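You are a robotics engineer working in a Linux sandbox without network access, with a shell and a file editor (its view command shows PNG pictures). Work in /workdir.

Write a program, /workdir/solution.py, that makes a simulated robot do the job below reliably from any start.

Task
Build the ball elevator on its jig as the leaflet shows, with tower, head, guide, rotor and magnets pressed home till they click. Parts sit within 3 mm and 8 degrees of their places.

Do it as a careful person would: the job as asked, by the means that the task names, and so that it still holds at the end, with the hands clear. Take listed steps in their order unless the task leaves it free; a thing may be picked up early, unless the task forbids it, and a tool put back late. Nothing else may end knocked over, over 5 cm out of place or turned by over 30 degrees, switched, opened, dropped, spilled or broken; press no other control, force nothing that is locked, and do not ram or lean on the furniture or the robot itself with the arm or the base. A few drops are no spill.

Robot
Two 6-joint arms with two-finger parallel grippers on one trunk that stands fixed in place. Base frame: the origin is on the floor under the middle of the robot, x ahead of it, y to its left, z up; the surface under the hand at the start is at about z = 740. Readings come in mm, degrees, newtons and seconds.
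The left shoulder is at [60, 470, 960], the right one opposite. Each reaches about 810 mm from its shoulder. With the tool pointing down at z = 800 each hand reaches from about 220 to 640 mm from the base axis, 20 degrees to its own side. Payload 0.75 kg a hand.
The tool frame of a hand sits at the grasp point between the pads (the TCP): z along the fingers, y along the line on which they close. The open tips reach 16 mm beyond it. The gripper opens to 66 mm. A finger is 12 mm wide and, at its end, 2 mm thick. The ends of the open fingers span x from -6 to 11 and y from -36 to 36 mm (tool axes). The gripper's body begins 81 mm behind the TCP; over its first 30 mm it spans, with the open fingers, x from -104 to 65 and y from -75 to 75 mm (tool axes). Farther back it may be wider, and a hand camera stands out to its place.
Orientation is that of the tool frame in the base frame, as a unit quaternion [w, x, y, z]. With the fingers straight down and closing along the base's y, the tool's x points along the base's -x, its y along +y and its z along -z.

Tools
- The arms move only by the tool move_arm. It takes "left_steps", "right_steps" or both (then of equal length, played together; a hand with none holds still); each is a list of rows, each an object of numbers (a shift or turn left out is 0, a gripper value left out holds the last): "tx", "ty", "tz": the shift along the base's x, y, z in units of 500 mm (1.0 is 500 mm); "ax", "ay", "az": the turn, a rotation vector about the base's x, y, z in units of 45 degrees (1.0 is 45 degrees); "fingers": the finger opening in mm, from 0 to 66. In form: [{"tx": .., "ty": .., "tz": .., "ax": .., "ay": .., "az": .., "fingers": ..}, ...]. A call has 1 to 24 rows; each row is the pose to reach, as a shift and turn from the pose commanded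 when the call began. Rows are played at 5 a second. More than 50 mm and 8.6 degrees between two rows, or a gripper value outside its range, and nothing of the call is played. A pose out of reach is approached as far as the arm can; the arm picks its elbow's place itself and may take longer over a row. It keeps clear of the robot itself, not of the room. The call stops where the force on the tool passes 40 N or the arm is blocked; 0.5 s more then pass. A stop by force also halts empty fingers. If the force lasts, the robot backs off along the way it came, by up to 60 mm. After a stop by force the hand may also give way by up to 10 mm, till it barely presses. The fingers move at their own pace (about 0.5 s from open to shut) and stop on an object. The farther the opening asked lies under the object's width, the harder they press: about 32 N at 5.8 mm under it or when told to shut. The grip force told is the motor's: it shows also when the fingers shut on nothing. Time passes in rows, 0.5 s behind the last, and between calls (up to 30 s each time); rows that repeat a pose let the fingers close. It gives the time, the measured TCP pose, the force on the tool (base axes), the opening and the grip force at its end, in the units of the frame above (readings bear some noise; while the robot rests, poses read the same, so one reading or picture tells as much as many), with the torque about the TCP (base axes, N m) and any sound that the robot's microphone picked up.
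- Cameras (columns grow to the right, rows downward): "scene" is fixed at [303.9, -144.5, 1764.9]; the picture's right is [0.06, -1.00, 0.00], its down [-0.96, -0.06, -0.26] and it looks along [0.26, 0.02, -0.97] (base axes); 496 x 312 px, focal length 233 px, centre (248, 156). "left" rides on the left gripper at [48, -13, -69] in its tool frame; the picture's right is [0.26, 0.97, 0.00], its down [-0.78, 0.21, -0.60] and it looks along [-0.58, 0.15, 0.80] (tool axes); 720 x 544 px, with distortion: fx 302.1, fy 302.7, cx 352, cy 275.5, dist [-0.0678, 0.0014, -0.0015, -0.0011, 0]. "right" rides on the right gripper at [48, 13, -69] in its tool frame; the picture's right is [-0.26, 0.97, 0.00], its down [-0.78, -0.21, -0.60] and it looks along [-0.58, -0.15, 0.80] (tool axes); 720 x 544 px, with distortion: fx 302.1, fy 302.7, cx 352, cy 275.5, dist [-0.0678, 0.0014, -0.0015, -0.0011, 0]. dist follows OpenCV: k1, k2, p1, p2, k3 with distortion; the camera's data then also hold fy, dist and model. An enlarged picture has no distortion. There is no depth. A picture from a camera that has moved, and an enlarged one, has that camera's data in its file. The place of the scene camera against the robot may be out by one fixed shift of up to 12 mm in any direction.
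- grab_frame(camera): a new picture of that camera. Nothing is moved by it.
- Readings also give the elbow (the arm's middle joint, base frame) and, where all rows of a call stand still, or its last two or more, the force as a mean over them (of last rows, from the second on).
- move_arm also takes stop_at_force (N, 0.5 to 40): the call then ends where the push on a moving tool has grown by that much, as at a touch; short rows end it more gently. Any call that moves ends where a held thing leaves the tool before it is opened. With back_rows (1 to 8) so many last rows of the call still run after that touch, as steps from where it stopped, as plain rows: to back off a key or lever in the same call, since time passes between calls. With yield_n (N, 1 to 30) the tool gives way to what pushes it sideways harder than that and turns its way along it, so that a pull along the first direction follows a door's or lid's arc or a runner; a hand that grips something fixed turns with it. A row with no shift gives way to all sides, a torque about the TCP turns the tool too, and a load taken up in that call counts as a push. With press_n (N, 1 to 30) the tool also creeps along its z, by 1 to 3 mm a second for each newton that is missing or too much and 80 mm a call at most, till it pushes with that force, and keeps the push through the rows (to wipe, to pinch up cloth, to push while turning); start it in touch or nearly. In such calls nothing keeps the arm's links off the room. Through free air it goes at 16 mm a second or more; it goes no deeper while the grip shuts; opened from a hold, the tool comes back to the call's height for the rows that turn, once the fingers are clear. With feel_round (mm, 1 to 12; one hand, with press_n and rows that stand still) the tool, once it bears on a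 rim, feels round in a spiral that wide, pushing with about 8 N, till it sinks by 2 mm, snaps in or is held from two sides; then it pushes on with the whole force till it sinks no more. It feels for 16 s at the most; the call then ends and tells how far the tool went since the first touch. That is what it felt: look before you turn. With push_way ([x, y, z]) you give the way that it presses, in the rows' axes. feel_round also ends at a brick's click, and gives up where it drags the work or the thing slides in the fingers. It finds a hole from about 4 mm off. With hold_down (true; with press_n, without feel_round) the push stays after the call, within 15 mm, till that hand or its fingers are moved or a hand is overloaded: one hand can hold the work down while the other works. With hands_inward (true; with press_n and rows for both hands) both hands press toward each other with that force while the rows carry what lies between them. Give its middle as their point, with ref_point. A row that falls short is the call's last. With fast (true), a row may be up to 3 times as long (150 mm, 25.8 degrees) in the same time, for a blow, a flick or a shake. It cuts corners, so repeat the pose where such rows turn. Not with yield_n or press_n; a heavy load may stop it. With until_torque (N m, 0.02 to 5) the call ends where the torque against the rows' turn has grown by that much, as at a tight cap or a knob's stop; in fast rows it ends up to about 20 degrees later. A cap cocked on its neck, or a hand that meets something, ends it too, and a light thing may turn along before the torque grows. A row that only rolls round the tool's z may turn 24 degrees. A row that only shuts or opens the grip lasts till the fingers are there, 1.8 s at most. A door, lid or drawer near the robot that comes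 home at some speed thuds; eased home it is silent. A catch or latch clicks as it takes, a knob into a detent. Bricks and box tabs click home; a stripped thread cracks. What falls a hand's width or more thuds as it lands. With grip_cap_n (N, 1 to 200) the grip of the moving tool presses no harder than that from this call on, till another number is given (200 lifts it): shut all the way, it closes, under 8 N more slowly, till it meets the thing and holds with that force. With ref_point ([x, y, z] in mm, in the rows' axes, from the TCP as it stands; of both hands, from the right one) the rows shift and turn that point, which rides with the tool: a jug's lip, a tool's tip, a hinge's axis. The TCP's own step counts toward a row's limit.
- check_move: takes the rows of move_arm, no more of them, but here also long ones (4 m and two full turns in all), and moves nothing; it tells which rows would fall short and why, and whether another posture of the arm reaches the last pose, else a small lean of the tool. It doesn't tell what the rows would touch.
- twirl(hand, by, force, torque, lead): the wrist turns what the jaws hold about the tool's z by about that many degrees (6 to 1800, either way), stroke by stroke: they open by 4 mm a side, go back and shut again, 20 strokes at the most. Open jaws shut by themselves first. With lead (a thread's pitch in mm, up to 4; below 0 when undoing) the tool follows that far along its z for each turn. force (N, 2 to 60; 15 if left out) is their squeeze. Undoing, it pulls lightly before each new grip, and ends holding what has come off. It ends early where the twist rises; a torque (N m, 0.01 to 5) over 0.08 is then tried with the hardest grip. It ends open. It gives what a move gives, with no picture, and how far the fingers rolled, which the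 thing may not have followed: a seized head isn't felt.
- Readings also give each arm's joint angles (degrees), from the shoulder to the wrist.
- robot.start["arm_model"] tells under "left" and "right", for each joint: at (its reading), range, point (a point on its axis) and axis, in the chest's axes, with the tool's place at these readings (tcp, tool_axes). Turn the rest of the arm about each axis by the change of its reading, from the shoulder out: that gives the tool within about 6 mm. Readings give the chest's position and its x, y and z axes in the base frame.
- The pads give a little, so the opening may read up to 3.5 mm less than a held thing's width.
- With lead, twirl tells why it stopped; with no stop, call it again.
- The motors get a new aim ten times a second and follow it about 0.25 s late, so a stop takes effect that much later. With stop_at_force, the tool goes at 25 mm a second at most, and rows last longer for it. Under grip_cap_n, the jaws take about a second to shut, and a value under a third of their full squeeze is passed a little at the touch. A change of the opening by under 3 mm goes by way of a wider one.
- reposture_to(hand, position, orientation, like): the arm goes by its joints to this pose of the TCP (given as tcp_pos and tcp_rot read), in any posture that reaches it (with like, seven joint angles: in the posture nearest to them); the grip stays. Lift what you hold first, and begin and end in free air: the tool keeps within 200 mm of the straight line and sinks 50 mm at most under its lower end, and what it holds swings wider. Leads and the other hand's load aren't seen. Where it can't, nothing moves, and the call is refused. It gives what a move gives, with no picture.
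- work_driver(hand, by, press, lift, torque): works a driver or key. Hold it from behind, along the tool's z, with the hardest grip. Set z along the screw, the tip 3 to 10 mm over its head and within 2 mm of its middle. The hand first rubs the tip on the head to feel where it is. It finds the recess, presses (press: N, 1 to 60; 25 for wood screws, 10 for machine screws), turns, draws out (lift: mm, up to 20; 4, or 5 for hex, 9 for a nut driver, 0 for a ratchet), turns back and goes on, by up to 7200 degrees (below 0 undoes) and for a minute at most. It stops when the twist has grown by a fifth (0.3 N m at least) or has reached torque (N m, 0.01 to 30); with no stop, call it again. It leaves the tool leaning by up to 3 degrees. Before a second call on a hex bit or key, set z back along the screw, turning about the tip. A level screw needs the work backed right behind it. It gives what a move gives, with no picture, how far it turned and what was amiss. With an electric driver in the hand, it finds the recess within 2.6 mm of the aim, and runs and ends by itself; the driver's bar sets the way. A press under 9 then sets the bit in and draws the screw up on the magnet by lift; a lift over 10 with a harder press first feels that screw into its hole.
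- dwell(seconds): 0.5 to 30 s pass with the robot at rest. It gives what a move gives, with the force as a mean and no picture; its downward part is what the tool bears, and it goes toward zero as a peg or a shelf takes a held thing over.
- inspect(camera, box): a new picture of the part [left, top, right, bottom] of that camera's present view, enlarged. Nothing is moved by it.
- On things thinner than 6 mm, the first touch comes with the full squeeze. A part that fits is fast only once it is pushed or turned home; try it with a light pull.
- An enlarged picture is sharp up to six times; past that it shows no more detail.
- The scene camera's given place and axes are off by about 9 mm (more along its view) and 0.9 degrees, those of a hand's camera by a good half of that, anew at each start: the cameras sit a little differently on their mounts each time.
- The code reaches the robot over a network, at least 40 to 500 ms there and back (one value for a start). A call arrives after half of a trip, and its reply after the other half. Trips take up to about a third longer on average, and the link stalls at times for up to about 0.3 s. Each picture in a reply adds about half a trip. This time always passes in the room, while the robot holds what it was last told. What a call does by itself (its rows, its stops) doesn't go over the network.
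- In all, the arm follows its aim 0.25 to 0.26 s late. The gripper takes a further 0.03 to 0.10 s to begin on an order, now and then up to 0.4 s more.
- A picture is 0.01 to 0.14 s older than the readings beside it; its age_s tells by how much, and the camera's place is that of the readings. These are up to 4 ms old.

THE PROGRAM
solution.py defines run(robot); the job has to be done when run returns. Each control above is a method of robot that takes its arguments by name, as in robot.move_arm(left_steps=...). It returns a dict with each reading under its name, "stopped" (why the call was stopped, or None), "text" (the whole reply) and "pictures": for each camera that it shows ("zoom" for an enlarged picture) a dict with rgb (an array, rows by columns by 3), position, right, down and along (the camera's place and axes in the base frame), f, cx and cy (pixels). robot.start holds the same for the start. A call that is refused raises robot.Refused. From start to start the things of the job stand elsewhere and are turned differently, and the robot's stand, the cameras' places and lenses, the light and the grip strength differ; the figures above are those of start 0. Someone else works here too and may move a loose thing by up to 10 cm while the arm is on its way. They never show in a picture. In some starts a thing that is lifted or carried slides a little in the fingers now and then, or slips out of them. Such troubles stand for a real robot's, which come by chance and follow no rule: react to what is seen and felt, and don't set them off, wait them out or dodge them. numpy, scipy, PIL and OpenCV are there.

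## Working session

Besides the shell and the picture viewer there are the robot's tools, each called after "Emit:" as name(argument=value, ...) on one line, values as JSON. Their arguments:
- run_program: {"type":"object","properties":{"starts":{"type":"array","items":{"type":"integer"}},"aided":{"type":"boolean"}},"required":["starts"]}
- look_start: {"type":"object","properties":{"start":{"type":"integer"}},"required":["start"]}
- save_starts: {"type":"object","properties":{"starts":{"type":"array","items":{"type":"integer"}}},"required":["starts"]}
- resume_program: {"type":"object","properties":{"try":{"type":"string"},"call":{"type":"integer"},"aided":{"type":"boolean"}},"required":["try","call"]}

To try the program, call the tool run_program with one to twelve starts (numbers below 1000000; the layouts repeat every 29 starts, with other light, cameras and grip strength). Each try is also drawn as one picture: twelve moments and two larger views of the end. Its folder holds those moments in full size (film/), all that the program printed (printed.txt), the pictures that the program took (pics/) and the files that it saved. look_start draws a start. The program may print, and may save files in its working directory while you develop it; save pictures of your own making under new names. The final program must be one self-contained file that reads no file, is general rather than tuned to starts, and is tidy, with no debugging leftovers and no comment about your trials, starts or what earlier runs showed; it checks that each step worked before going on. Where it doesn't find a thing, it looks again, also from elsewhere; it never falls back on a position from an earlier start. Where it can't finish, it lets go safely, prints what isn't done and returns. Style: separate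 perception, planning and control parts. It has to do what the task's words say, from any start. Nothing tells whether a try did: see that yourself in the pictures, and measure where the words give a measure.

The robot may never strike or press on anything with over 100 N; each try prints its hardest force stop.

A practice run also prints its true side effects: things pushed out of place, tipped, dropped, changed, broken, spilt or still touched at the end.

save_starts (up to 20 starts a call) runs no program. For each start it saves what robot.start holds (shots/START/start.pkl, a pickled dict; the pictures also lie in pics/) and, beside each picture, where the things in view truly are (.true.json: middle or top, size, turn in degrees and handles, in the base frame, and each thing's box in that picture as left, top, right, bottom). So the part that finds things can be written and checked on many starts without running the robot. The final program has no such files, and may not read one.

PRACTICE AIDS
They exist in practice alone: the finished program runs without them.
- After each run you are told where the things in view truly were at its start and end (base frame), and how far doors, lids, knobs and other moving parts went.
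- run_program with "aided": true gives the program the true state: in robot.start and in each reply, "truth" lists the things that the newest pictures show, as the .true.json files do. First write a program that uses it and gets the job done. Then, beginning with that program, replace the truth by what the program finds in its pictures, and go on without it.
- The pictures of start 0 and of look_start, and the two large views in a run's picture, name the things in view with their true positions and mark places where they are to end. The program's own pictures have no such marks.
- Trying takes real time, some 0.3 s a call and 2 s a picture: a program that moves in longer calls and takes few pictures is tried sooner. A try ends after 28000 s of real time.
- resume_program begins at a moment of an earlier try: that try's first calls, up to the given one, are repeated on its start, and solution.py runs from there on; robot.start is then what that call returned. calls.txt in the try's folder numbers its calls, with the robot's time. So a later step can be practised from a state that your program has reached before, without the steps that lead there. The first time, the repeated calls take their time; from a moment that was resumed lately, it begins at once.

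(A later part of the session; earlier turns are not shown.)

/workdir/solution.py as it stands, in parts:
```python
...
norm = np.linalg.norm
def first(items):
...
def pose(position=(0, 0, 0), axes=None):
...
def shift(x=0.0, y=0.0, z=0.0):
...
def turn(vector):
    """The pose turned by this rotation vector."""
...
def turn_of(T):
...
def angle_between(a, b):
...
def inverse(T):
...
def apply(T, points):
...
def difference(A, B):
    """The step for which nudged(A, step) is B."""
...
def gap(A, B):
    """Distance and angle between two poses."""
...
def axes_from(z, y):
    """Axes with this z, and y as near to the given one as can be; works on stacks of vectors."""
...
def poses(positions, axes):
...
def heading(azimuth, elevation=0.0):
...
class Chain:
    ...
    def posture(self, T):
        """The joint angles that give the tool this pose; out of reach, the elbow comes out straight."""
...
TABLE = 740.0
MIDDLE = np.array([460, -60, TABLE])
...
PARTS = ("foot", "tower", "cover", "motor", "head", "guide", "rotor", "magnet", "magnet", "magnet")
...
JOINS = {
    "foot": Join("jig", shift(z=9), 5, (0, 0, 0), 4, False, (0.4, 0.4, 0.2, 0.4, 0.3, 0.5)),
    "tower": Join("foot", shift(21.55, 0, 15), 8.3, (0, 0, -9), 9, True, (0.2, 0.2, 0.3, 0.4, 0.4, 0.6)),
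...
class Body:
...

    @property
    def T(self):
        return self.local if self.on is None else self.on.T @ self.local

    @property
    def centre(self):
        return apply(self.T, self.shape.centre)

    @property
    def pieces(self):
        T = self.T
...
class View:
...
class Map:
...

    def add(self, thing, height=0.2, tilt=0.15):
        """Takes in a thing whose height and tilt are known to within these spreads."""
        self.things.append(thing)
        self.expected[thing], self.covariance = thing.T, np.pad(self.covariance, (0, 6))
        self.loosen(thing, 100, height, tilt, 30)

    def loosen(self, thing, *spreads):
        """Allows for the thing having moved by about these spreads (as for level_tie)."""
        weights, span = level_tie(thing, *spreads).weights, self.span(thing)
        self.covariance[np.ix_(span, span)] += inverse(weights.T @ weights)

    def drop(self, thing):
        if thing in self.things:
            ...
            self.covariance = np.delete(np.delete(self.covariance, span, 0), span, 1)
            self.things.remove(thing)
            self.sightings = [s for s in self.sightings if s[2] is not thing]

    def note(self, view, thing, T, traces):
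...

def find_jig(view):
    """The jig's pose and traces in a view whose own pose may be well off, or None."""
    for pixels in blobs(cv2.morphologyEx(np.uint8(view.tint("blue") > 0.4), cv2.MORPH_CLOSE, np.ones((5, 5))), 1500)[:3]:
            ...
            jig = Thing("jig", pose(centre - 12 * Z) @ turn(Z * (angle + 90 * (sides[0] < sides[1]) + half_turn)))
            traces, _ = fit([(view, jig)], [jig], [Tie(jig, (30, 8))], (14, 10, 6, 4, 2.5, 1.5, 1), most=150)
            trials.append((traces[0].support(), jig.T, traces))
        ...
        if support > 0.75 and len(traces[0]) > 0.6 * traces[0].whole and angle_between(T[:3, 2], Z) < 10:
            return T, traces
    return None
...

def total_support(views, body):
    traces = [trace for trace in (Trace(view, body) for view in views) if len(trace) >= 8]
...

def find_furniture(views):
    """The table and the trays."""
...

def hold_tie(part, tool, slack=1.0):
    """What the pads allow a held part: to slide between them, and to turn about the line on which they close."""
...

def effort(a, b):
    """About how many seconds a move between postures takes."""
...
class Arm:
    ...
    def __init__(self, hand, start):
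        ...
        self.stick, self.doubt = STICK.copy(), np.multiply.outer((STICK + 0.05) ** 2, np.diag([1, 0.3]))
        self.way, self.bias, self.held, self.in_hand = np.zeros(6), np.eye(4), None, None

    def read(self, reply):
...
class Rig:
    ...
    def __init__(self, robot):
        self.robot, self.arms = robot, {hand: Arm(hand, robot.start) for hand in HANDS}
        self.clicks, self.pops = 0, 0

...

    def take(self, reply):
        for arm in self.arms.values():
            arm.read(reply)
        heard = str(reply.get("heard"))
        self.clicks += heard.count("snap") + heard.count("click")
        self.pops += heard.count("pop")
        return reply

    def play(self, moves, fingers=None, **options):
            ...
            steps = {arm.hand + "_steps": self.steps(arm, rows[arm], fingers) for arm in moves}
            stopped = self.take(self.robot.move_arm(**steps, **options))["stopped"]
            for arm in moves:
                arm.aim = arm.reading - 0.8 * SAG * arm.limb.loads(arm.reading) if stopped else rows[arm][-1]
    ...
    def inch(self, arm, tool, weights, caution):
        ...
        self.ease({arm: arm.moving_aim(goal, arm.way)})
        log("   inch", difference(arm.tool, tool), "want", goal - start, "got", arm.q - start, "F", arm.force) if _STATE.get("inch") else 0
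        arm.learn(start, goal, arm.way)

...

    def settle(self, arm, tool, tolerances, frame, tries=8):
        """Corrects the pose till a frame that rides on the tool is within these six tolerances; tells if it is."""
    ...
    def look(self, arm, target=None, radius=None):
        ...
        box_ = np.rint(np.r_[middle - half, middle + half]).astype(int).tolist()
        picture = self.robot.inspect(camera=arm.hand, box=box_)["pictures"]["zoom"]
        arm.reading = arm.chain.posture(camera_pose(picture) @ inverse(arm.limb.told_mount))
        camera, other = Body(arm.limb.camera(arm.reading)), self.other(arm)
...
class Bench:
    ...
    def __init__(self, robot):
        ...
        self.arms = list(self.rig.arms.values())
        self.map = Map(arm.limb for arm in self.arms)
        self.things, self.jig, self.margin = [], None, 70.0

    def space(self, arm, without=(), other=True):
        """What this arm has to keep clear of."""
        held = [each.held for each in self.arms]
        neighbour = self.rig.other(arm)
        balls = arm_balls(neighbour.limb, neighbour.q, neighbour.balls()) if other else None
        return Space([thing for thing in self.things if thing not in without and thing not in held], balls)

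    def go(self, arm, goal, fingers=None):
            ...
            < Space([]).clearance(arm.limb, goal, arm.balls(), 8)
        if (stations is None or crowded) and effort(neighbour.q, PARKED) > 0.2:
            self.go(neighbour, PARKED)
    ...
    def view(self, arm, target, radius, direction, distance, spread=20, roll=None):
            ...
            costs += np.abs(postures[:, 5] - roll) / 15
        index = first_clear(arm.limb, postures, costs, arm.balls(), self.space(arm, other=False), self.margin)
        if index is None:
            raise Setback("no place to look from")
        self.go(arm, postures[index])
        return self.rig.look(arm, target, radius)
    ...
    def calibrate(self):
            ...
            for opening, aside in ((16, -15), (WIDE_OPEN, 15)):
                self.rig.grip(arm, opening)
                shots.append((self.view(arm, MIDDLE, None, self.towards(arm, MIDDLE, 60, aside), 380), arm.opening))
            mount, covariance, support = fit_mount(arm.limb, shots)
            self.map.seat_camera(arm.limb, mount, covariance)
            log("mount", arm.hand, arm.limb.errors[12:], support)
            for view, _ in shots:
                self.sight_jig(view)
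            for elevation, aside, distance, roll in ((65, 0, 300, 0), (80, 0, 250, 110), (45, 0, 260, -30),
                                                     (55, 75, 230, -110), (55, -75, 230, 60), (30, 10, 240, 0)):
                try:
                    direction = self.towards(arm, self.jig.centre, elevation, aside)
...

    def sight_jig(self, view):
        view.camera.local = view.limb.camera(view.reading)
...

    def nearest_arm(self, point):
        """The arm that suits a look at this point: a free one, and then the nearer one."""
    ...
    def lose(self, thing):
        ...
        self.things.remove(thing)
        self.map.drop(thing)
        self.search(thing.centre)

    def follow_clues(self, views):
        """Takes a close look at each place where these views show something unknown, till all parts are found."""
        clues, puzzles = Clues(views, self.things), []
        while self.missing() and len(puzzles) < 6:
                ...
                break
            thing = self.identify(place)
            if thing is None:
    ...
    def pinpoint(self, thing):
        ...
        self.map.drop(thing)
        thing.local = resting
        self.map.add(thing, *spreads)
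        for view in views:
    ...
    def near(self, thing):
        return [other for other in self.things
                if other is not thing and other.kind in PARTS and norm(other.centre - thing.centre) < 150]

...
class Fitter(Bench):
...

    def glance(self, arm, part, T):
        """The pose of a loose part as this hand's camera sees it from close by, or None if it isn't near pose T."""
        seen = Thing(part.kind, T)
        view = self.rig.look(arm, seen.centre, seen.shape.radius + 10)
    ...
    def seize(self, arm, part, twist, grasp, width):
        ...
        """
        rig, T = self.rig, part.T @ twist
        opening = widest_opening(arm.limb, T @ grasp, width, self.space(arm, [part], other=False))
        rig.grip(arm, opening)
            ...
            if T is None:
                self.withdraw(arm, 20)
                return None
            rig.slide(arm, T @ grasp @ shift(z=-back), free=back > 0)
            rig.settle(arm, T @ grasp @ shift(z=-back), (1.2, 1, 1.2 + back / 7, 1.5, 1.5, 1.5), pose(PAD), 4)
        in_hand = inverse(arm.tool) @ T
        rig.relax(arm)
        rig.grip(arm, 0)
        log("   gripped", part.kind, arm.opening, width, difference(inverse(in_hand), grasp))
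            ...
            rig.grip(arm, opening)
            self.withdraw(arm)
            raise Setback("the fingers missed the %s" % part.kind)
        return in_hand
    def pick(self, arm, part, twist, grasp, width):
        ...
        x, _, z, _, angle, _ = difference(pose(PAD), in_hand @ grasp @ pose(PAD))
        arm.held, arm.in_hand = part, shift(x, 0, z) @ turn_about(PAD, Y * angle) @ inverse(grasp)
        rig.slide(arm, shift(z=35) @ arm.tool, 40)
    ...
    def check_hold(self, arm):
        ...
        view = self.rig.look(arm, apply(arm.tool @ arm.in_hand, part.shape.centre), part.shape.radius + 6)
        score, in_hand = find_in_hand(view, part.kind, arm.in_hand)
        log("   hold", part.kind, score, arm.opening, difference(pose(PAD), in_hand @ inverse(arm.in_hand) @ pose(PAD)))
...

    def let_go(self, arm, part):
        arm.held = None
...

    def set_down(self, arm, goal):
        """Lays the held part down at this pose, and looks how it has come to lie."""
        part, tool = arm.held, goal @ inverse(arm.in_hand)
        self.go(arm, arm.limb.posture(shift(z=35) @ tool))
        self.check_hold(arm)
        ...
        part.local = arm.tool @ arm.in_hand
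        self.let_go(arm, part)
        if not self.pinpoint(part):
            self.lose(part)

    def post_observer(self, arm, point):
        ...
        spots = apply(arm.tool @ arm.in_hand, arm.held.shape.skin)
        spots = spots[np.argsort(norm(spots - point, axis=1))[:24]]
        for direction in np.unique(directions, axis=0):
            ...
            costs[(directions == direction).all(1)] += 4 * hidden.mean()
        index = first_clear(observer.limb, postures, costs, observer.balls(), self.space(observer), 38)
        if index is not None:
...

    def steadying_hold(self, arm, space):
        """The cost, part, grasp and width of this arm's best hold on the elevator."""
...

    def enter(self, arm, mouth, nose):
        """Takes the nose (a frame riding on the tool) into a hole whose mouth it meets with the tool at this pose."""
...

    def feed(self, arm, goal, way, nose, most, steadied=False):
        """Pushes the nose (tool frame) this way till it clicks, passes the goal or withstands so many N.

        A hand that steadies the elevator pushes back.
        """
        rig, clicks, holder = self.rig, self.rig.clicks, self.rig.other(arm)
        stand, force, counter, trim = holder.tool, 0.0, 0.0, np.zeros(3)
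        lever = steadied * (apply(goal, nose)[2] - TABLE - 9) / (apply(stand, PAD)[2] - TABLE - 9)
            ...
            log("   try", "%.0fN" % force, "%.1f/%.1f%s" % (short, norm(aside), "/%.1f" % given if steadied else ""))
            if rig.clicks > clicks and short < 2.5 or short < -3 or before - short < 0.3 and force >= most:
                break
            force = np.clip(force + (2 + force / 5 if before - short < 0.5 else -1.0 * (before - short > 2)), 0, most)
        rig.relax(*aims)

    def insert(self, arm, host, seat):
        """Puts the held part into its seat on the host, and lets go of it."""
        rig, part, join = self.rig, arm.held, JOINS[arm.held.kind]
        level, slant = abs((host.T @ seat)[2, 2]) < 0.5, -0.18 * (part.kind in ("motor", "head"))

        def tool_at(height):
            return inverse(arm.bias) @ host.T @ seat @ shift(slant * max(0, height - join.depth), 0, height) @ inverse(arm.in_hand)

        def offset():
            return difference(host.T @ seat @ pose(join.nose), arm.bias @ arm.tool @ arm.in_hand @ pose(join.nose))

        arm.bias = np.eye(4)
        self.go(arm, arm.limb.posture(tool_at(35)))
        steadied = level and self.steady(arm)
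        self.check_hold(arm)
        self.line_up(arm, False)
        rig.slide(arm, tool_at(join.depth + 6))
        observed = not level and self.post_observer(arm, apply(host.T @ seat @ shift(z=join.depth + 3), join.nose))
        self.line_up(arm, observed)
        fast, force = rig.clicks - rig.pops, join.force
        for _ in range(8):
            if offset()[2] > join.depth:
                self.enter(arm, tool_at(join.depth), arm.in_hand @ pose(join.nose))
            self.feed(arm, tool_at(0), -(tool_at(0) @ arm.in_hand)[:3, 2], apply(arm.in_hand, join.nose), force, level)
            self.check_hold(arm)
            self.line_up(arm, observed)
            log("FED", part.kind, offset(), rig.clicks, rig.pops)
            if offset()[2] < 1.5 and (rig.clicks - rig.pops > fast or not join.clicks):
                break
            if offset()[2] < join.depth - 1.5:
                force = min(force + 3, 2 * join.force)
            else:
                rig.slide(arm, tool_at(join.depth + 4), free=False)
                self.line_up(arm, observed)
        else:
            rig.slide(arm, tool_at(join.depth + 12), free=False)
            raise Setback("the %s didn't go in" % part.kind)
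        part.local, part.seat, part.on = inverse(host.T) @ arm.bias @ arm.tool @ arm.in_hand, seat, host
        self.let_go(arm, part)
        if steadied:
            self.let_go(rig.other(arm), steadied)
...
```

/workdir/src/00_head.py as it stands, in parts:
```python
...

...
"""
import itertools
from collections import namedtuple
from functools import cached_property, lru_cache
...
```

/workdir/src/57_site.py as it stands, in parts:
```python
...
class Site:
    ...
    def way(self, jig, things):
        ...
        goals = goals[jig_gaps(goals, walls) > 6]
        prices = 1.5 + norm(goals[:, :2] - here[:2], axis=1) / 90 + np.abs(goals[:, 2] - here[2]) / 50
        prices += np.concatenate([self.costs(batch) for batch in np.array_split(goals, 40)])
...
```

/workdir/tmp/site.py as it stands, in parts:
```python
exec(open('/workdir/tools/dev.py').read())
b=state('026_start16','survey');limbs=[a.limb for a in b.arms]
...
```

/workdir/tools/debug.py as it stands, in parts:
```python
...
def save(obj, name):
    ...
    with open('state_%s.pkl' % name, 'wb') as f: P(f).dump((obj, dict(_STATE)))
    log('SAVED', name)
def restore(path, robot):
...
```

```bash
cd /workdir && export OMP_NUM_THREADS=1; cat > tmp/e.py <<'E'
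import sys;sys.path.insert(0,'/workdir/tools');from ed import ed
ed('57','prices = 1.5 + norm','prices = 3 + norm')
ed('35',('    def add(self, thing','    def drop'),'''    def add(self, thing, height=0.2, tilt=0.15):
        """Takes in a thing anew; only its height and tilt are known beforehand, to within these spreads."""
        self.drop(thing)
        self.things.append(thing)
        weights = level_tie(thing, 100, height, tilt, 30).weights
        self.expected[thing], self.covariance = thing.T, np.pad(self.covariance, (0, 6))
        self.covariance[-6:, -6:] = inverse(weights.T @ weights)

''')
ed('40','''def find_jig(view):
    """The jig's pose and traces in a view whose own pose may be well off, or None."""''','''def find_jig(view, load):
    """The jig's pose and traces in a view whose own pose may be well off, or None. It bears this load of kinds and poses."""''',
('''            traces, _ = fit([(view, jig)], [jig]''','''            return T, traces'''),'''            riders = [Thing(kind, T, jig) for kind, T in load]
            traces, _ = fit([(view, jig)], [jig], [Tie(jig, (30, 8))], (14, 10, 6, 4, 2.5, 1.5, 1), riders, 150)
            trials.append((traces[0].support() + sum(quality(view, rider, riders) for rider in riders), jig.T, traces))
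        _, T, traces = max(trials, key=first)
        whole_enough = len(traces[0]) > (0.25 if load else 0.6) * traces[0].whole
        log("   try jig", "%.2f/%.2f" % (traces[0].support(), len(traces[0]) / traces[0].whole))
        if traces[0].support() > 0.7 and whole_enough and angle_between(T[:3, 2], Z) < 10:
''')
ed('60','''        self.way, self.bias, self.held, self.in_hand = np.zeros(6), np.eye(4), None, None
''','''        self.way, self.bias = np.zeros(6), np.eye(4)
        self.held, self.in_hand = None, None   # a part that it carries, and that part's pose in the tool frame
        self.clasped = None                    # a thing that it grips where it stands
''',
'self.clicks, self.pops = 0, 0','self.catches = 0   # how many catches have been heard to take, less those heard to let go',
'''        self.clicks += heard.count("snap") + heard.count("click")
        self.pops += heard.count("pop")
''','''        self.catches += heard.count("snap") + heard.count("click") - heard.count("pop")
''',
('        log("   inch"','        arm.learn(start, goal, arm.way)'),'',
'''    def settle(self''','''    def haul(self, arm, tools):
        """Takes the tool through these poses against a steady drag, leaning into it as far as it lags."""
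        lead, opening = np.zeros(6), arm.opening
        for tool in list(tools) + [tools[-1]] * 2:
            goal = arm.limb.posture(tool)
            self.play({arm: np.linspace(arm.aim, arm.moving_aim(goal, np.sign(goal - arm.q)) + lead, 4)[1:]})
            lead = np.clip(lead + 0.5 * (goal - arm.q), -4, 4)
            distance, angle = gap(arm.tool, tool)
            log("   try h", "%.0f/%.0f/%.0f/%.0fN" % (distance, angle, arm.opening, norm(arm.force)))
            if distance > 25 or angle > 12 or abs(arm.opening - opening) > 3:
                break
        self.relax(arm)

    def settle(self''',
'''        picture = self.robot.inspect(camera=arm.hand, box=box_)["pictures"]["zoom"]
''','''        picture = self.listen(self.robot.inspect(camera=arm.hand, box=box_))["pictures"]["zoom"]
''',
'''    def take(self, reply):
        for arm in self.arms.values():
            arm.read(reply)
''','''    def listen(self, reply):
''',
'''            stopped = self.take(self.robot.move_arm(**steps, **options))["stopped"]
''','''            reply = self.listen(self.robot.move_arm(**steps, **options))
            stopped = reply["stopped"]
            for arm in self.arms.values():
                arm.read(reply)
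''')
ed('70','''    def space(self''','''    @property
    def built(self):
        """The jig and the parts that are on it."""
        return [thing for thing in self.things if self.jig in thing.chain()]

    @property
    def lying(self):
        return [thing for thing in self.things if all(thing is not arm.held for arm in self.arms)]

    def space(self''',
'''        held = [each.held for each in self.arms]
''','','[thing for thing in self.things if thing not in without and thing not in held]','[thing for thing in self.lying if thing not in without]',
'and effort(neighbour.q, PARKED) > 0.2:','and effort(neighbour.q, PARKED) > 0.2 and neighbour.clasped is None:',
'''        index = first_clear(arm.limb, postures, costs, arm.balls(), self.space(arm, other=False), self.margin)
        if index is None:
            raise Setback("no place to look from")
''','''        spots = target + np.vstack([0 * Z, heading(range(0, 360, 60)) * min(radius or 0, 50) / 2])
        screens = [thing for thing in self.lying if thing.kind in PARTS and (radius or np.inf) < norm(thing.centre - target) < 200]
        costs += 8 * hidden_shares(spots, directions, screens)
        index = first_clear(arm.limb, postures, costs, arm.balls(), self.space(arm, other=False), self.margin)
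        if index is None:
            raise Setback("no place to look from")
        neighbour = self.rig.other(arm)
        sight = np.pad(target + np.outer(np.linspace(0, away[index], 8), directions[index]), ((0, 0), (0, 1)))
        if Space([], arm_balls(neighbour.limb, neighbour.q, neighbour.balls())).gaps(sight, 60, False).min() < 60:
            self.go(neighbour, PARKED)
''',
'''            for view, _ in shots:
                self.sight_jig(view)
''','''            for view, _ in shots:
                self.sight_jig(view)
            if self.jig is None:
                self.spot_jig(arm, MIDDLE)
''',
('    def sight_jig','    def nearest_arm'),'''    def sight_jig(self, view, afresh=False):
        """Notes the jig in the map if the view shows it, and tells whether it does."""
        view.camera.local = view.limb.camera(view.reading)
        view.screens[0].local = inverse(view.limb.mount)
        found = find_jig(view, [(part.kind, inverse(self.jig.T) @ part.T) for part in self.built[1:]])
        if found is None:
            keep("nojig", view)
            return False
        T, traces = found
        if self.jig is None:
            self.jig, afresh = Thing("jig", T), True
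            self.things.append(self.jig)
        if afresh:
            self.jig.local = pose(np.r_[T[:2, 3], TABLE], axes_from(Z, T[:3, 1]))
            self.map.add(self.jig)
        if np.greater(gap(self.jig.T, T), (80, 20)).any():
            return False
        self.map.note(view, self.jig, T, traces)
        self.map.solve(keep_open=True)
        return True

    def spot_jig(self, arm, around):
        for step, aside in ((0 * X, 0), (0 * X, 60), (100 * X, -40), (-100 * X, 40), (120 * Y, 0), (-120 * Y, 0)):
            if self.sight_jig(self.view(arm, around + step, 220, self.towards(arm, around + step, 72, aside), 400), True):
                return
        raise Setback("the jig can't be found")

    def locate_jig(self):
        """Finds the jig anew, from high up."""
        self.margin = 70.0
        try:
            self.spot_jig(self.nearest_arm(self.jig.centre), self.jig.centre)
            for arm, aside in itertools.product(self.arms, (45, -45)):
                self.sight_jig(self.view(arm, self.jig.centre, 115, self.towards(arm, self.jig.centre, 55, aside), 280))
        finally:
            self.margin = 22.0
            self.map.solve()
        log("jig at", self.jig.T[:2, 3], turn_of(self.jig.T)[2])

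''',
'''        self.map.drop(thing)
        thing.local = resting
''','''        thing.local = resting
''',
'''        self.things.remove(thing)
        self.map.drop(thing)
        self.search''','''        self.things = [other for other in self.things if thing not in other.chain()]
        self.map.drop(thing)
        self.search''',
'thing = self.identify(place)','thing = self.identify(place, unusual=len(self.missing()) < 2)',
'Clues(views, self.things)','Clues(views, self.lying)',
'return [other for other in self.things\n','return [other for other in self.lying\n')
ed('50','''def effort(''','''def hidden_shares(spots, directions, screens):
    """For each direction, the share of the spots that these bodies hide from there."""
    distinct, index = np.unique(directions, axis=0, return_inverse=True)
    return np.array([np.any([screen.hides(spots, spots[0] + 250 * direction, 0) for screen in screens], 0).mean()
                     for direction in distinct])[index]


def effort(''')
ed('80',('    @property\n    def built','    def glance'),'',
'''        """The pose of a loose part as this hand's camera sees it from close by, or None if it isn't near pose T."""
''','''        """The pose of a part as this hand's camera sees it from close by, or None if it isn't near pose T."""
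        if part in self.built:
            twist = inverse(part.T) @ arm.bias @ T
            self.line_up(arm, apply(arm.tool, PAD), 45)
            return inverse(arm.bias) @ part.T @ twist
''',
'''        rig, T = self.rig, part.T @ twist
''','''        rig, T, arm.bias = self.rig, part.T @ twist, np.eye(4)
''',
'''                self.withdraw(arm, 20)
''','''                self.withdraw(arm)
''',
'''        in_hand = inverse(arm.tool) @ T
        rig.relax(arm)
''','''        if part is self.jig:
            self.feed(arm, shift(z=-2) @ T @ grasp, -Z, PAD, 2)
        in_hand, arm.clasped = inverse(arm.tool) @ T, part
        rig.relax(arm)
''',
'''            rig.grip(arm, opening)
            self.withdraw(arm)
            raise''','''            self.let_go(arm, width)
            raise''',
'''        arm.held, arm.in_hand = part, shift''','''        arm.held, arm.clasped = part, None
        arm.in_hand = shift''',
'find_in_hand(view, part.kind, arm.in_hand)','find_in_hand(view, part.kind, arm.in_hand, [Thing(each.kind, inverse(arm.bias) @ each.T) for each in self.built])',
('    def let_go','    def set_down'),'''    def let_go(self, arm, width=0):
        part, arm.held, arm.clasped = arm.held or arm.clasped, None, None
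        space = self.space(arm, [part], other=False)
        self.rig.grip(arm, widest_opening(arm.limb, arm.bias @ arm.tool, max(width, arm.opening), space))
        self.withdraw(arm)

''',
'''        part, tool = arm.held, goal @ inverse(arm.in_hand)
''','''        part, tool, arm.bias = arm.held, goal @ inverse(arm.in_hand), np.eye(4)
''',
'''        self.let_go(arm, part)
        if not self.pinpoint(part):
            self.lose(part)
''','''        self.let_go(arm)
        if not self.pinpoint(part):
            self.lose(part)

    def rake(self, part):
        """Draws a part that can't be gripped where it lies to a handier place."""
        side, opening, tools = rake_stroke(self.limbs, part, self.lying)
        arm = self.arms[side]
        log("RAKE", part.kind, tools[1][:3, 3], tools[3][:3, 3])
        self.go(arm, arm.limb.posture(tools[0]), opening)
        self.rig.slide(arm, shift(z=6) @ tools[1])
        self.rig.settle(arm, tools[1], (3, 3, 3, 3, 3, 3), pose(PAD), 3)
        for tool in tools[2:]:
            self.rig.slide(arm, tool, 35)
        part.local = pose(0.8 * (tools[3] - tools[1])[:3, 3]) @ part.T
        self.lose(part)

    def slide_jig(self, path):
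        """Takes the jig by its wall and slides it along these poses, as far as one hold allows."""
        side, index, count = jig_hold(self.limbs, path, Space(self.lying[1:]))
        arm, holds = self.arms[side], grasps("jig")
        log("SLIDE JIG", arm.hand, path[count - 1][:2, 3], turn_of(path[count - 1])[2], count)
        in_hand = self.seize(arm, self.jig, np.eye(4), holds.tools[index], holds.widths[index])
        self.rig.haul(arm, path[2:count:2] @ inverse(path[0]) @ arm.tool)
        self.jig.local = arm.tool @ in_hand
        self.let_go(arm)
        self.locate_jig()
''',
('''        spots = spots[np.argsort(''','        index = first_clear(observer'),'''        costs += 4 * hidden_shares(spots[np.argsort(norm(spots - point, axis=1))[:24]], directions, screens)
''',
('    def steadying_hold','    def enter'),'''    def best_hold(self, arm, part, other):
        """The cost, twist, grasp and width of this arm's best hold on a part of the elevator."""
        holds = grasps(part.kind)
        costs, twists = hold_costs(arm.limb, part.kind, holds, part.T, 0 * Z, self.space(arm, [part], other))
        costs += np.where(holds.costs < ONLY_TO_CARRY, holds.costs / 2, np.inf)
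        best = costs.argmin()
        return costs[best], twists[best], holds.tools[best], holds.widths[best]

    def steadying_hold(self, arm, other):
        """The cost, part, twist, grasp and width with which this arm best steadies the elevator."""
        options = []
        for part in self.built:
            if part.kind in ("tower", "head"):
                cost, *hold = self.best_hold(arm, part, other)
                options.append((cost + 3 * (part.kind == "head"), part, *hold))
        return min(options, key=first)

    def fees(self, kind):
        """What it costs the other hand when each arm presses in a part of this kind."""
        return [self.steadying_hold(self.rig.other(arm), False)[0] if kind in LEVEL else 0 for arm in self.arms]

    def steady(self, holder):
        cost, *hold = self.steadying_hold(holder, True)
        log("STEADY", hold[0].kind, cost, hold[2][:3, 2], apply(hold[2], PAD))
        if np.isinf(cost):
            raise Setback("the elevator can't be held")
        self.seize(holder, *hold)
        self.rig.relax(holder)

    def line_up(self, arm, point, radius, observed=False):
        """Measures the elevator round this point, any held part, and how far this arm's reckoning is off the map."""
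        built, tool = self.built, Body(arm.bias @ arm.tool)
        views = [self.rig.look(arm, point, each) for each in (90, radius)]
        for view in views:
            view.camera.local, view.camera.on = arm.limb.mount, tool
        bodies, ties = list(built), [Tie(tool, (1.5, 0.4), axes=pose(PAD))] + seat_ties(built[1:])
        if arm.held:
            bodies.append(Thing(arm.held.kind, arm.in_hand, tool))
            ties.append(hold_tie(bodies[-1], tool, 0.5))
        free, pairs = [tool] + bodies[1:], list(itertools.product(views, bodies))
        if observed:
            view = self.rig.look(self.rig.other(arm), point, 1.5 * radius)
            view.screens[1:] = [Body(np.eye(4), screen.shape, tool) for screen in view.screens[1:]]
            free.append(view.camera)
            ties.append(camera_tie(view, point))
            pairs += [(view, body) for body in bodies if len(trace := Trace(view, body, bodies)) > 0.15 * trace.whole]
            views.append(view)
        before = [part.local for part in built]
        traces, _ = fit(pairs, free, ties, (4, 3, 2, 1.2, 0.7, 0.5), bodies, 120)
        support = mean_support(trace for trace in traces if trace.body in built and trace.view.limb is arm.limb)
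        log("   line up", support, (apply(tool.T, PAD) - apply(arm.tool, PAD)).round(1), difference(arm.in_hand, bodies[-1].local).round(1) if arm.held else "",
            " ".join("%s%d=%d" % (t.body.kind[:2], views.index(t.view), 100 * t.support()) for t in traces if len(t) > 20 and (t.body not in built or t.support() < .4)))
        for view in views: keep("line", view, *bodies)
        if support < 0.45:
            for part, T in zip(built, before):
                part.local = T
            raise Setback("the elevator isn't where it was")
        arm.bias = tool.T @ inverse(arm.tool)
        if arm.held:
            arm.in_hand = bodies[-1].local

''',
'''till it clicks, passes the goal or withstands so many N.

        A hand that steadies the elevator pushes back.
''','''till it passes the goal or withstands so many N.

        After a click it presses only a little harder. A hand that steadies the elevator pushes back.
''','def feed(self, arm, goal, way, nose, most, steadied=False):','def feed(self, arm, goal, way, nose, most):',
'''        rig, clicks, holder = self.rig, self.rig.clicks, self.rig.other(arm)
''','''        rig, catches, holder = self.rig, self.rig.catches, self.rig.other(arm)
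        steadied = holder.clasped is not None
''',
'''            if rig.clicks > clicks and short < 2.5 or short < -3 or before - short < 0.3 and force >= most:
                break
''','''            if short < -3 or force >= most and (before - short < 0.3 or rig.catches > catches and short < 0.5):
                break
            if rig.catches > catches and short < 2.5:
                most = min(most, force + 2)
''',
('    def insert(',None),'''    def insert(self, arm, host, seat):
        """Puts the held part into its seat on the host and lets go of it. If it won't go in, it is drawn back."""
        rig, part, join = self.rig, arm.held, JOINS[arm.held.kind]
        slant, catches, force = -0.18 * (part.kind in ("motor", "head")), rig.catches, join.force

        def tool_at(height):
            return inverse(arm.bias) @ host.T @ seat @ shift(slant * max(0, height - join.depth), 0, height) @ inverse(arm.in_hand)

        def height():
            return apply(inverse(host.T @ seat) @ arm.bias @ arm.tool @ arm.in_hand, join.nose)[2] - join.nose[2]

        def measure(observed):
            self.check_hold(arm)
            self.line_up(arm, apply(arm.tool @ arm.in_hand, join.nose), 0.6 * part.shape.radius + 16, observed)

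        arm.bias = np.eye(4)
        self.go(arm, arm.limb.posture(tool_at(35)))
        try:
            if part.kind in LEVEL:
                self.steady(rig.other(arm))
            measure(False)
            rig.slide(arm, tool_at(join.depth + 6))
            observed = part.kind not in LEVEL and self.post_observer(arm, apply(host.T @ seat @ shift(z=join.depth + 3), join.nose))
            for _ in range(7):
                if height() > join.depth:
                    measure(observed)
                    self.enter(arm, tool_at(join.depth), arm.in_hand @ pose(join.nose))
                self.feed(arm, tool_at(0), -(tool_at(0) @ arm.in_hand)[:3, 2], apply(arm.in_hand, join.nose), force)
                measure(observed)
                log("FED", part.kind, difference(host.T @ seat @ pose(join.nose), arm.bias @ arm.tool @ arm.in_hand @ pose(join.nose)), rig.catches)
                if rig.catches > catches and height() < 4 or height() < 1.5 and (not join.clicks or force > 1.5 * join.force):
                    return
                if height() < join.depth - 1.5 and force < 1.5 * join.force:
                    force *= 1.3
                else:
                    rig.slide(arm, tool_at(join.depth + 5), free=False)
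                    force = join.force
            raise Setback("the %s didn't go in" % part.kind)
        finally:
            if height() < min(4, join.depth - 2):
                part.local, part.seat, part.on = inverse(host.T) @ arm.bias @ arm.tool @ arm.in_hand, seat, host
                self.let_go(arm)
            else:
                rig.slide(arm, tool_at(35), free=False)
            if rig.other(arm).clasped:
                self.let_go(rig.other(arm))

    def press(self, part):
        """Takes hold of a part of the elevator and presses it home once more."""
        holds = [self.best_hold(arm, part, False) for arm in self.arms]
        costs = np.add([hold[0] for hold in holds], self.fees(part.kind))
        arm = self.arms[costs.argmin()]
        log("PRESS", part.kind, costs)
        if np.isinf(costs.min()):
            raise Setback("the %s can't be reached to press it home" % part.kind)
        if part.kind in LEVEL:
            self.steady(self.rig.other(arm))
        self.seize(arm, part, *holds[costs.argmin()][1:])
        goal = inverse(arm.bias) @ part.on.T @ part.seat @ inverse(part.T) @ arm.bias @ arm.tool
        self.feed(arm, goal, -part.T[:3, 2], PAD, 1.3 * JOINS[part.kind].force)
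        part.local = part.seat
        for each in (arm, self.rig.other(arm)):
            if each.clasped:
                self.let_go(each)
''')
ed('70','self.map = Map(arm.limb for arm in self.arms)','self.limbs = [arm.limb for arm in self.arms]\n        self.map = Map(self.limbs)')
ed('40',('def total_support','def find_furniture'),'''def mean_support(traces):
    traces = [trace for trace in traces if len(trace) >= 8]
    return sum(trace.support() * len(trace) for trace in traces) / max(1, sum(map(len, traces)))


def total_support(views, body):
    traces = [trace for trace in (Trace(view, body) for view in views) if len(trace) >= 8]
    for trace in traces:
        trace.search(4)
    return mean_support(traces)


''','def hold_tie(','''def seat_ties(parts, slack=1.0):
    return [Tie(part, np.multiply(JOINS[part.kind].play, slack), part.on, part.seat) for part in parts]


def camera_tie(view, point):
    """What is known of the pose of a camera that looks at this point."""
    return Tie(view.camera, (1.5, 0.3), axes=inverse(view.camera.T) @ pose(point))


def fit_elevator(views, built):
    """Fits the parts on the jig to these views; gives how well each is borne out, or 1 where it can't be seen."""
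    cameras, pairs = [view.camera for view in views], list(itertools.product(views, built))
    ties = [camera_tie(view, built[0].centre) for view in views]
    fit(pairs, cameras, ties, (4, 3, 2), built, 120)
    traces, _ = fit(pairs, cameras + built[1:], ties + seat_ties(built[1:], (2, 2, 6, 2, 2, 2)), (3, 2, 1.2, 0.7, 0.5), built, 120)
    plain = [trace for trace in traces if len(trace) > max(8, 0.2 * trace.whole)]
    return {part: max((trace.support() for trace in plain if trace.body is part), default=1.0) for part in built}


def hold_tie(''')
E
python3 tmp/e.py; cat > src/90_job.py <<'E'


# ======================================================================================================
# The job
# ======================================================================================================

class Job(Fitter):
    """Goes through the leaflet's steps, checks each, and starts a step over where it went wrong."""

    MOST_ROUNDS, MOST_SETBACKS = 90, 9

    def __init__(self, robot):
        super().__init__(robot)
        self.site, self.sited, self.finished = None, False, False
        self.setbacks, self.unsettled = 0, False
        self.shunned = {kind: np.zeros((2, len(grasps(kind).costs))) for kind in PARTS}
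        self.pressed = Counter()

    def build(self):
        for _ in range(self.MOST_ROUNDS):
            try:
                save(self, _STATE["calls"])
                self.advance()
            except (Setback, self.rig.robot.Refused) as setback:
                log("SETBACK", setback)
                self.setbacks, self.unsettled = self.setbacks + 1, True
                if self.setbacks > self.MOST_SETBACKS:
                    raise
            if self.finished:
                return
        raise Setback("too many steps had to be done over")

    def advance(self):
        """Does the next thing that has to be done."""
        if self.site is None:
            self.things, self.jig = [], None
            self.calibrate()
            self.survey()
            self.site, self.unsettled = Site(self.limbs), False
        elif self.unsettled:
            self.recover()
        elif not self.sited and len(self.built) == 1:
            self.site_jig()
        elif loose := self.loose_parts():
            self.mend(loose[0])
        elif steps := self.open_steps():
            self.bring(*steps[0])
        else:
            self.audit((-60, 60))
            if not self.loose_parts() and not self.open_steps():
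                for arm in self.arms:
                    self.go(arm, PARKED)
                self.finished = True

    def open_steps(self):
        """The kind, host and seat of each part that is still to go onto what is built, in the leaflet's order."""
        steps = []
        for kind, join in JOINS.items():
            taken = [part.seat[:3, 3] for part in self.built if part.kind == kind]
            for host in (thing for thing in self.built if thing.kind == join.host):
                seats = [turn(Z * 120 * place) @ join.seat for place in range(PARTS.count(kind))]
                steps += [(kind, host, seat) for seat in sorted(seats, key=lambda seat: (host.T @ seat)[2, 3])
                          if all(norm(seat[:3, 3] - spot) > 20 for spot in taken)]
        return steps

    def site_jig(self):
        """One step towards having the jig where both arms can work on it."""
        path, blockers = self.site.way(self.jig, self.lying)
        carried = [arm.held for arm in self.arms if arm.held]
        if not len(path):
            self.sited = True
        elif carried or blockers:
            part = (carried + blockers)[0]
            self.carry(part, Route(self.limbs, part, None, self.lying, reserved=[Thing("jig", T) for T in path[::4]]))
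        else:
            self.slide_jig(path)

    def bring(self, kind, host, seat):
        """Gets a part of this kind into its seat, or one leg of the way there."""
        def candidates():
            return [thing for thing in self.things if thing.kind == kind and thing not in self.built]

        if not candidates():
            self.search()
        if not candidates():
            raise Setback("the %s can't be found" % kind)
        carried = [arm.held for arm in self.arms if arm.held]
        part = (carried + candidates())[0]
        if part.kind == kind:
            self.carry(part, Route(self.limbs, part, host.T @ seat, self.lying, self.fees(kind)), host)
        else:
            self.carry(part, Route(self.limbs, part, None, self.lying))

    def carry(self, part, route, host=None):
        """Takes a part, unless it is held already, and brings it to the route's next stop."""
        arm = next((arm for arm in self.arms if arm.held is part), None)
        may_fit = arm is None or self.setbacks % 2 == 1
        if arm is None:
            hold = route.first_hold(part.T, self.shunned[part.kind])
            if hold is None:
                return self.rake(part)
            side, index, twist = hold
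            arm, tools = self.arms[side], route.holds.tools
            log("PICK", part.kind, arm.hand, tools[index][:3, 2], tools[index][:3, 1], route.holds.widths[index])
            self.shunned[part.kind][side] += 0.5 * (np.abs(tools[:, :3, :3] - tools[index, :3, :3]).max((1, 2)) < 0.3) * (self.setbacks > 0)
            self.pick(arm, part, twist, tools[index], route.holds.widths[index])
        goal, final = route.goal(arm.limb, arm.in_hand, arm.opening, may_fit)
        if final:
            self.insert(arm, host, inverse(host.T) @ goal)
            self.audit((0,))
            if part in self.built:
                self.setbacks = 0
        else:
            log("SET DOWN", goal[:3, 3])
            self.set_down(arm, goal)

    def audit(self, asides):
        """Looks at the elevator with both cameras. A part that isn't on it after all is looked for."""
        top = max(apply(thing.T, thing.shape.corners)[:, 2].max() for thing in self.built)
        middle = np.r_[self.jig.centre[:2], (top + TABLE) / 2]
        views = [self.view(arm, middle, 85, self.towards(arm, middle, 35, aside), 230, 25)
                 for aside in asides for arm in self.arms if not arm.held]
        supports = fit_elevator(views, self.built)
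        log("audit", self.rig.catches, *["%s %d z%.1f %.1f/%.0f" % (p.kind[:3], 100 * supports[p], difference(p.seat, p.local)[2], *gap(p.seat, p.local)) for p in self.built[1:]])
        for view in views: keep("audit", view, *self.built)
        if supports[self.jig] < 0.45:
            raise Setback("the elevator isn't where it was")
        for part in self.built[1:]:
            if all(supports[rider] < 0.42 for rider in self.built if part in rider.chain()) and part in self.things:
                self.lose(part)

    def loose_parts(self):
        """The parts that stand out of their seats and, while a click is owed, all that click; the worst first."""
        owed = sum(JOINS[part.kind].clicks for part in self.built[1:]) > self.rig.catches
        faults = {part: max(np.divide(gap(part.seat, part.local), (2.2, 6))) for part in self.built[1:]}
        loose = [part for part, fault in faults.items()
                 if fault > 1 and self.pressed[part] < 3 or owed and JOINS[part.kind].clicks and self.pressed[part] < 2]
        return sorted(loose, key=lambda part: self.pressed[part] - faults[part])

    def mend(self, part):
        carried = [arm.held for arm in self.arms if arm.held]
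        if carried:
            return self.carry(carried[0], Route(self.limbs, carried[0], None, self.lying))
        self.pressed[part] += 1
        self.press(part)
        self.audit((0,))
        if not self.loose_parts() and sum(JOINS[part.kind].clicks for part in self.built[1:]) <= self.rig.catches:
            self.pressed.clear()

    def recover(self):
        """Gets the hands clear after a setback, and finds the jig and any dropped part anew."""
        for arm in self.arms:
            if arm.clasped:
                self.rig.relax(arm)
                self.let_go(arm)
        dropped = []
        for arm in self.arms:
            if arm.held:
                self.rig.grip(arm, 0)
                if arm.opening < 2:
                    arm.held.local = arm.tool @ arm.in_hand
                    dropped.append(arm.held)
                    self.things.remove(arm.held)
                    arm.held = None
        before = self.jig.T
        self.locate_jig()
        self.sited &= np.less(gap(before, self.jig.T), (15, 8)).all()
        self.unsettled = False
        if len(self.built) > 1:
            self.audit((-40, 40))
        for part in dropped:
            self.search(part.centre)

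    def give_up(self):
        """Puts down what is carried, lets go of the rest and takes the hands away, as far as that can be done."""
        for arm in self.arms:
            with suppress(Exception):
                if arm.clasped:
                    self.let_go(arm)
                if arm.held:
                    self.set_down(arm, Route(self.limbs, arm.held, None, self.lying).goal(arm.limb, arm.in_hand, arm.opening, False)[0])
            with suppress(Exception):
                self.go(arm, PARKED)

    def shortcomings(self):
        parts = self.built[1:]
        lacks = ["%d %s not in" % (count, kind) for kind, count in (Counter(PARTS) - Counter(part.kind for part in parts)).items()]
        lacks += ["the %s is out of its seat" % part.kind for part in parts if np.greater(gap(part.seat, part.local), (3, 8)).any()]
        return lacks + ["a click wasn't heard"] * (sum(JOINS[part.kind].clicks for part in parts) > self.rig.catches)


def run(robot):
    job = Job(robot)
    try:
        job.build()
    except Exception as error:
        print("Stopped:", error)
        job.give_up()
    lacks = job.shortcomings()
    print("Not done: " + "; ".join(lacks) if lacks else "The ball elevator is built.")
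E
sed -i 's/^from collections import namedtuple/from collections import Counter, namedtuple\nfrom contextlib import suppress/' src/00_head.py
cat > exp/main.py <<'E'
def run(robot):
    robot = Spy(robot)
    job = restore(RESUME, robot) if RESUME else Job(robot)
    try: job.build()
    except Exception: log(_tb.format_exc()[-900:])
    finally:
        print(job.shortcomings(), sum('SETBACK' in l for l in _LOG), 'setbacks; cpu', round(_time.process_time() - _T0)); dump()
E
cat > tools/mk.sh <<'E'
#!/bin/bash
# mk.sh [RUN CALL]: debug build, optionally resuming from a saved state
cd /workdir; if [ -n "$1" ]; then ls runs/$1/state_$2.pkl; echo "RESUME = '$1/state_$2.pkl'"  > tmp/resume.py; else echo "RESUME = None" > tmp/resume.py; fi
tools/build.sh tools/debug.py tmp/resume.py exp/main.py; python3 -m pyflakes solution.py 2>/dev/null | grep -v "redefinition of unused 'run'"
E
chmod +x tools/mk.sh; sed -i "s/^    log('SAVED', name)/    log('SAVED', name); open('log.txt', 'w').write('\\\\n'.join(_LOG) + '\\\\n')/" tools/debug.py; grep -n "SAVED" tools/debug.py; tools/mk.sh
```

```text
34:    log('SAVED', name); open('log.txt', 'w').write('\n'.join(_LOG) + '\n')
2932 solution.py
```

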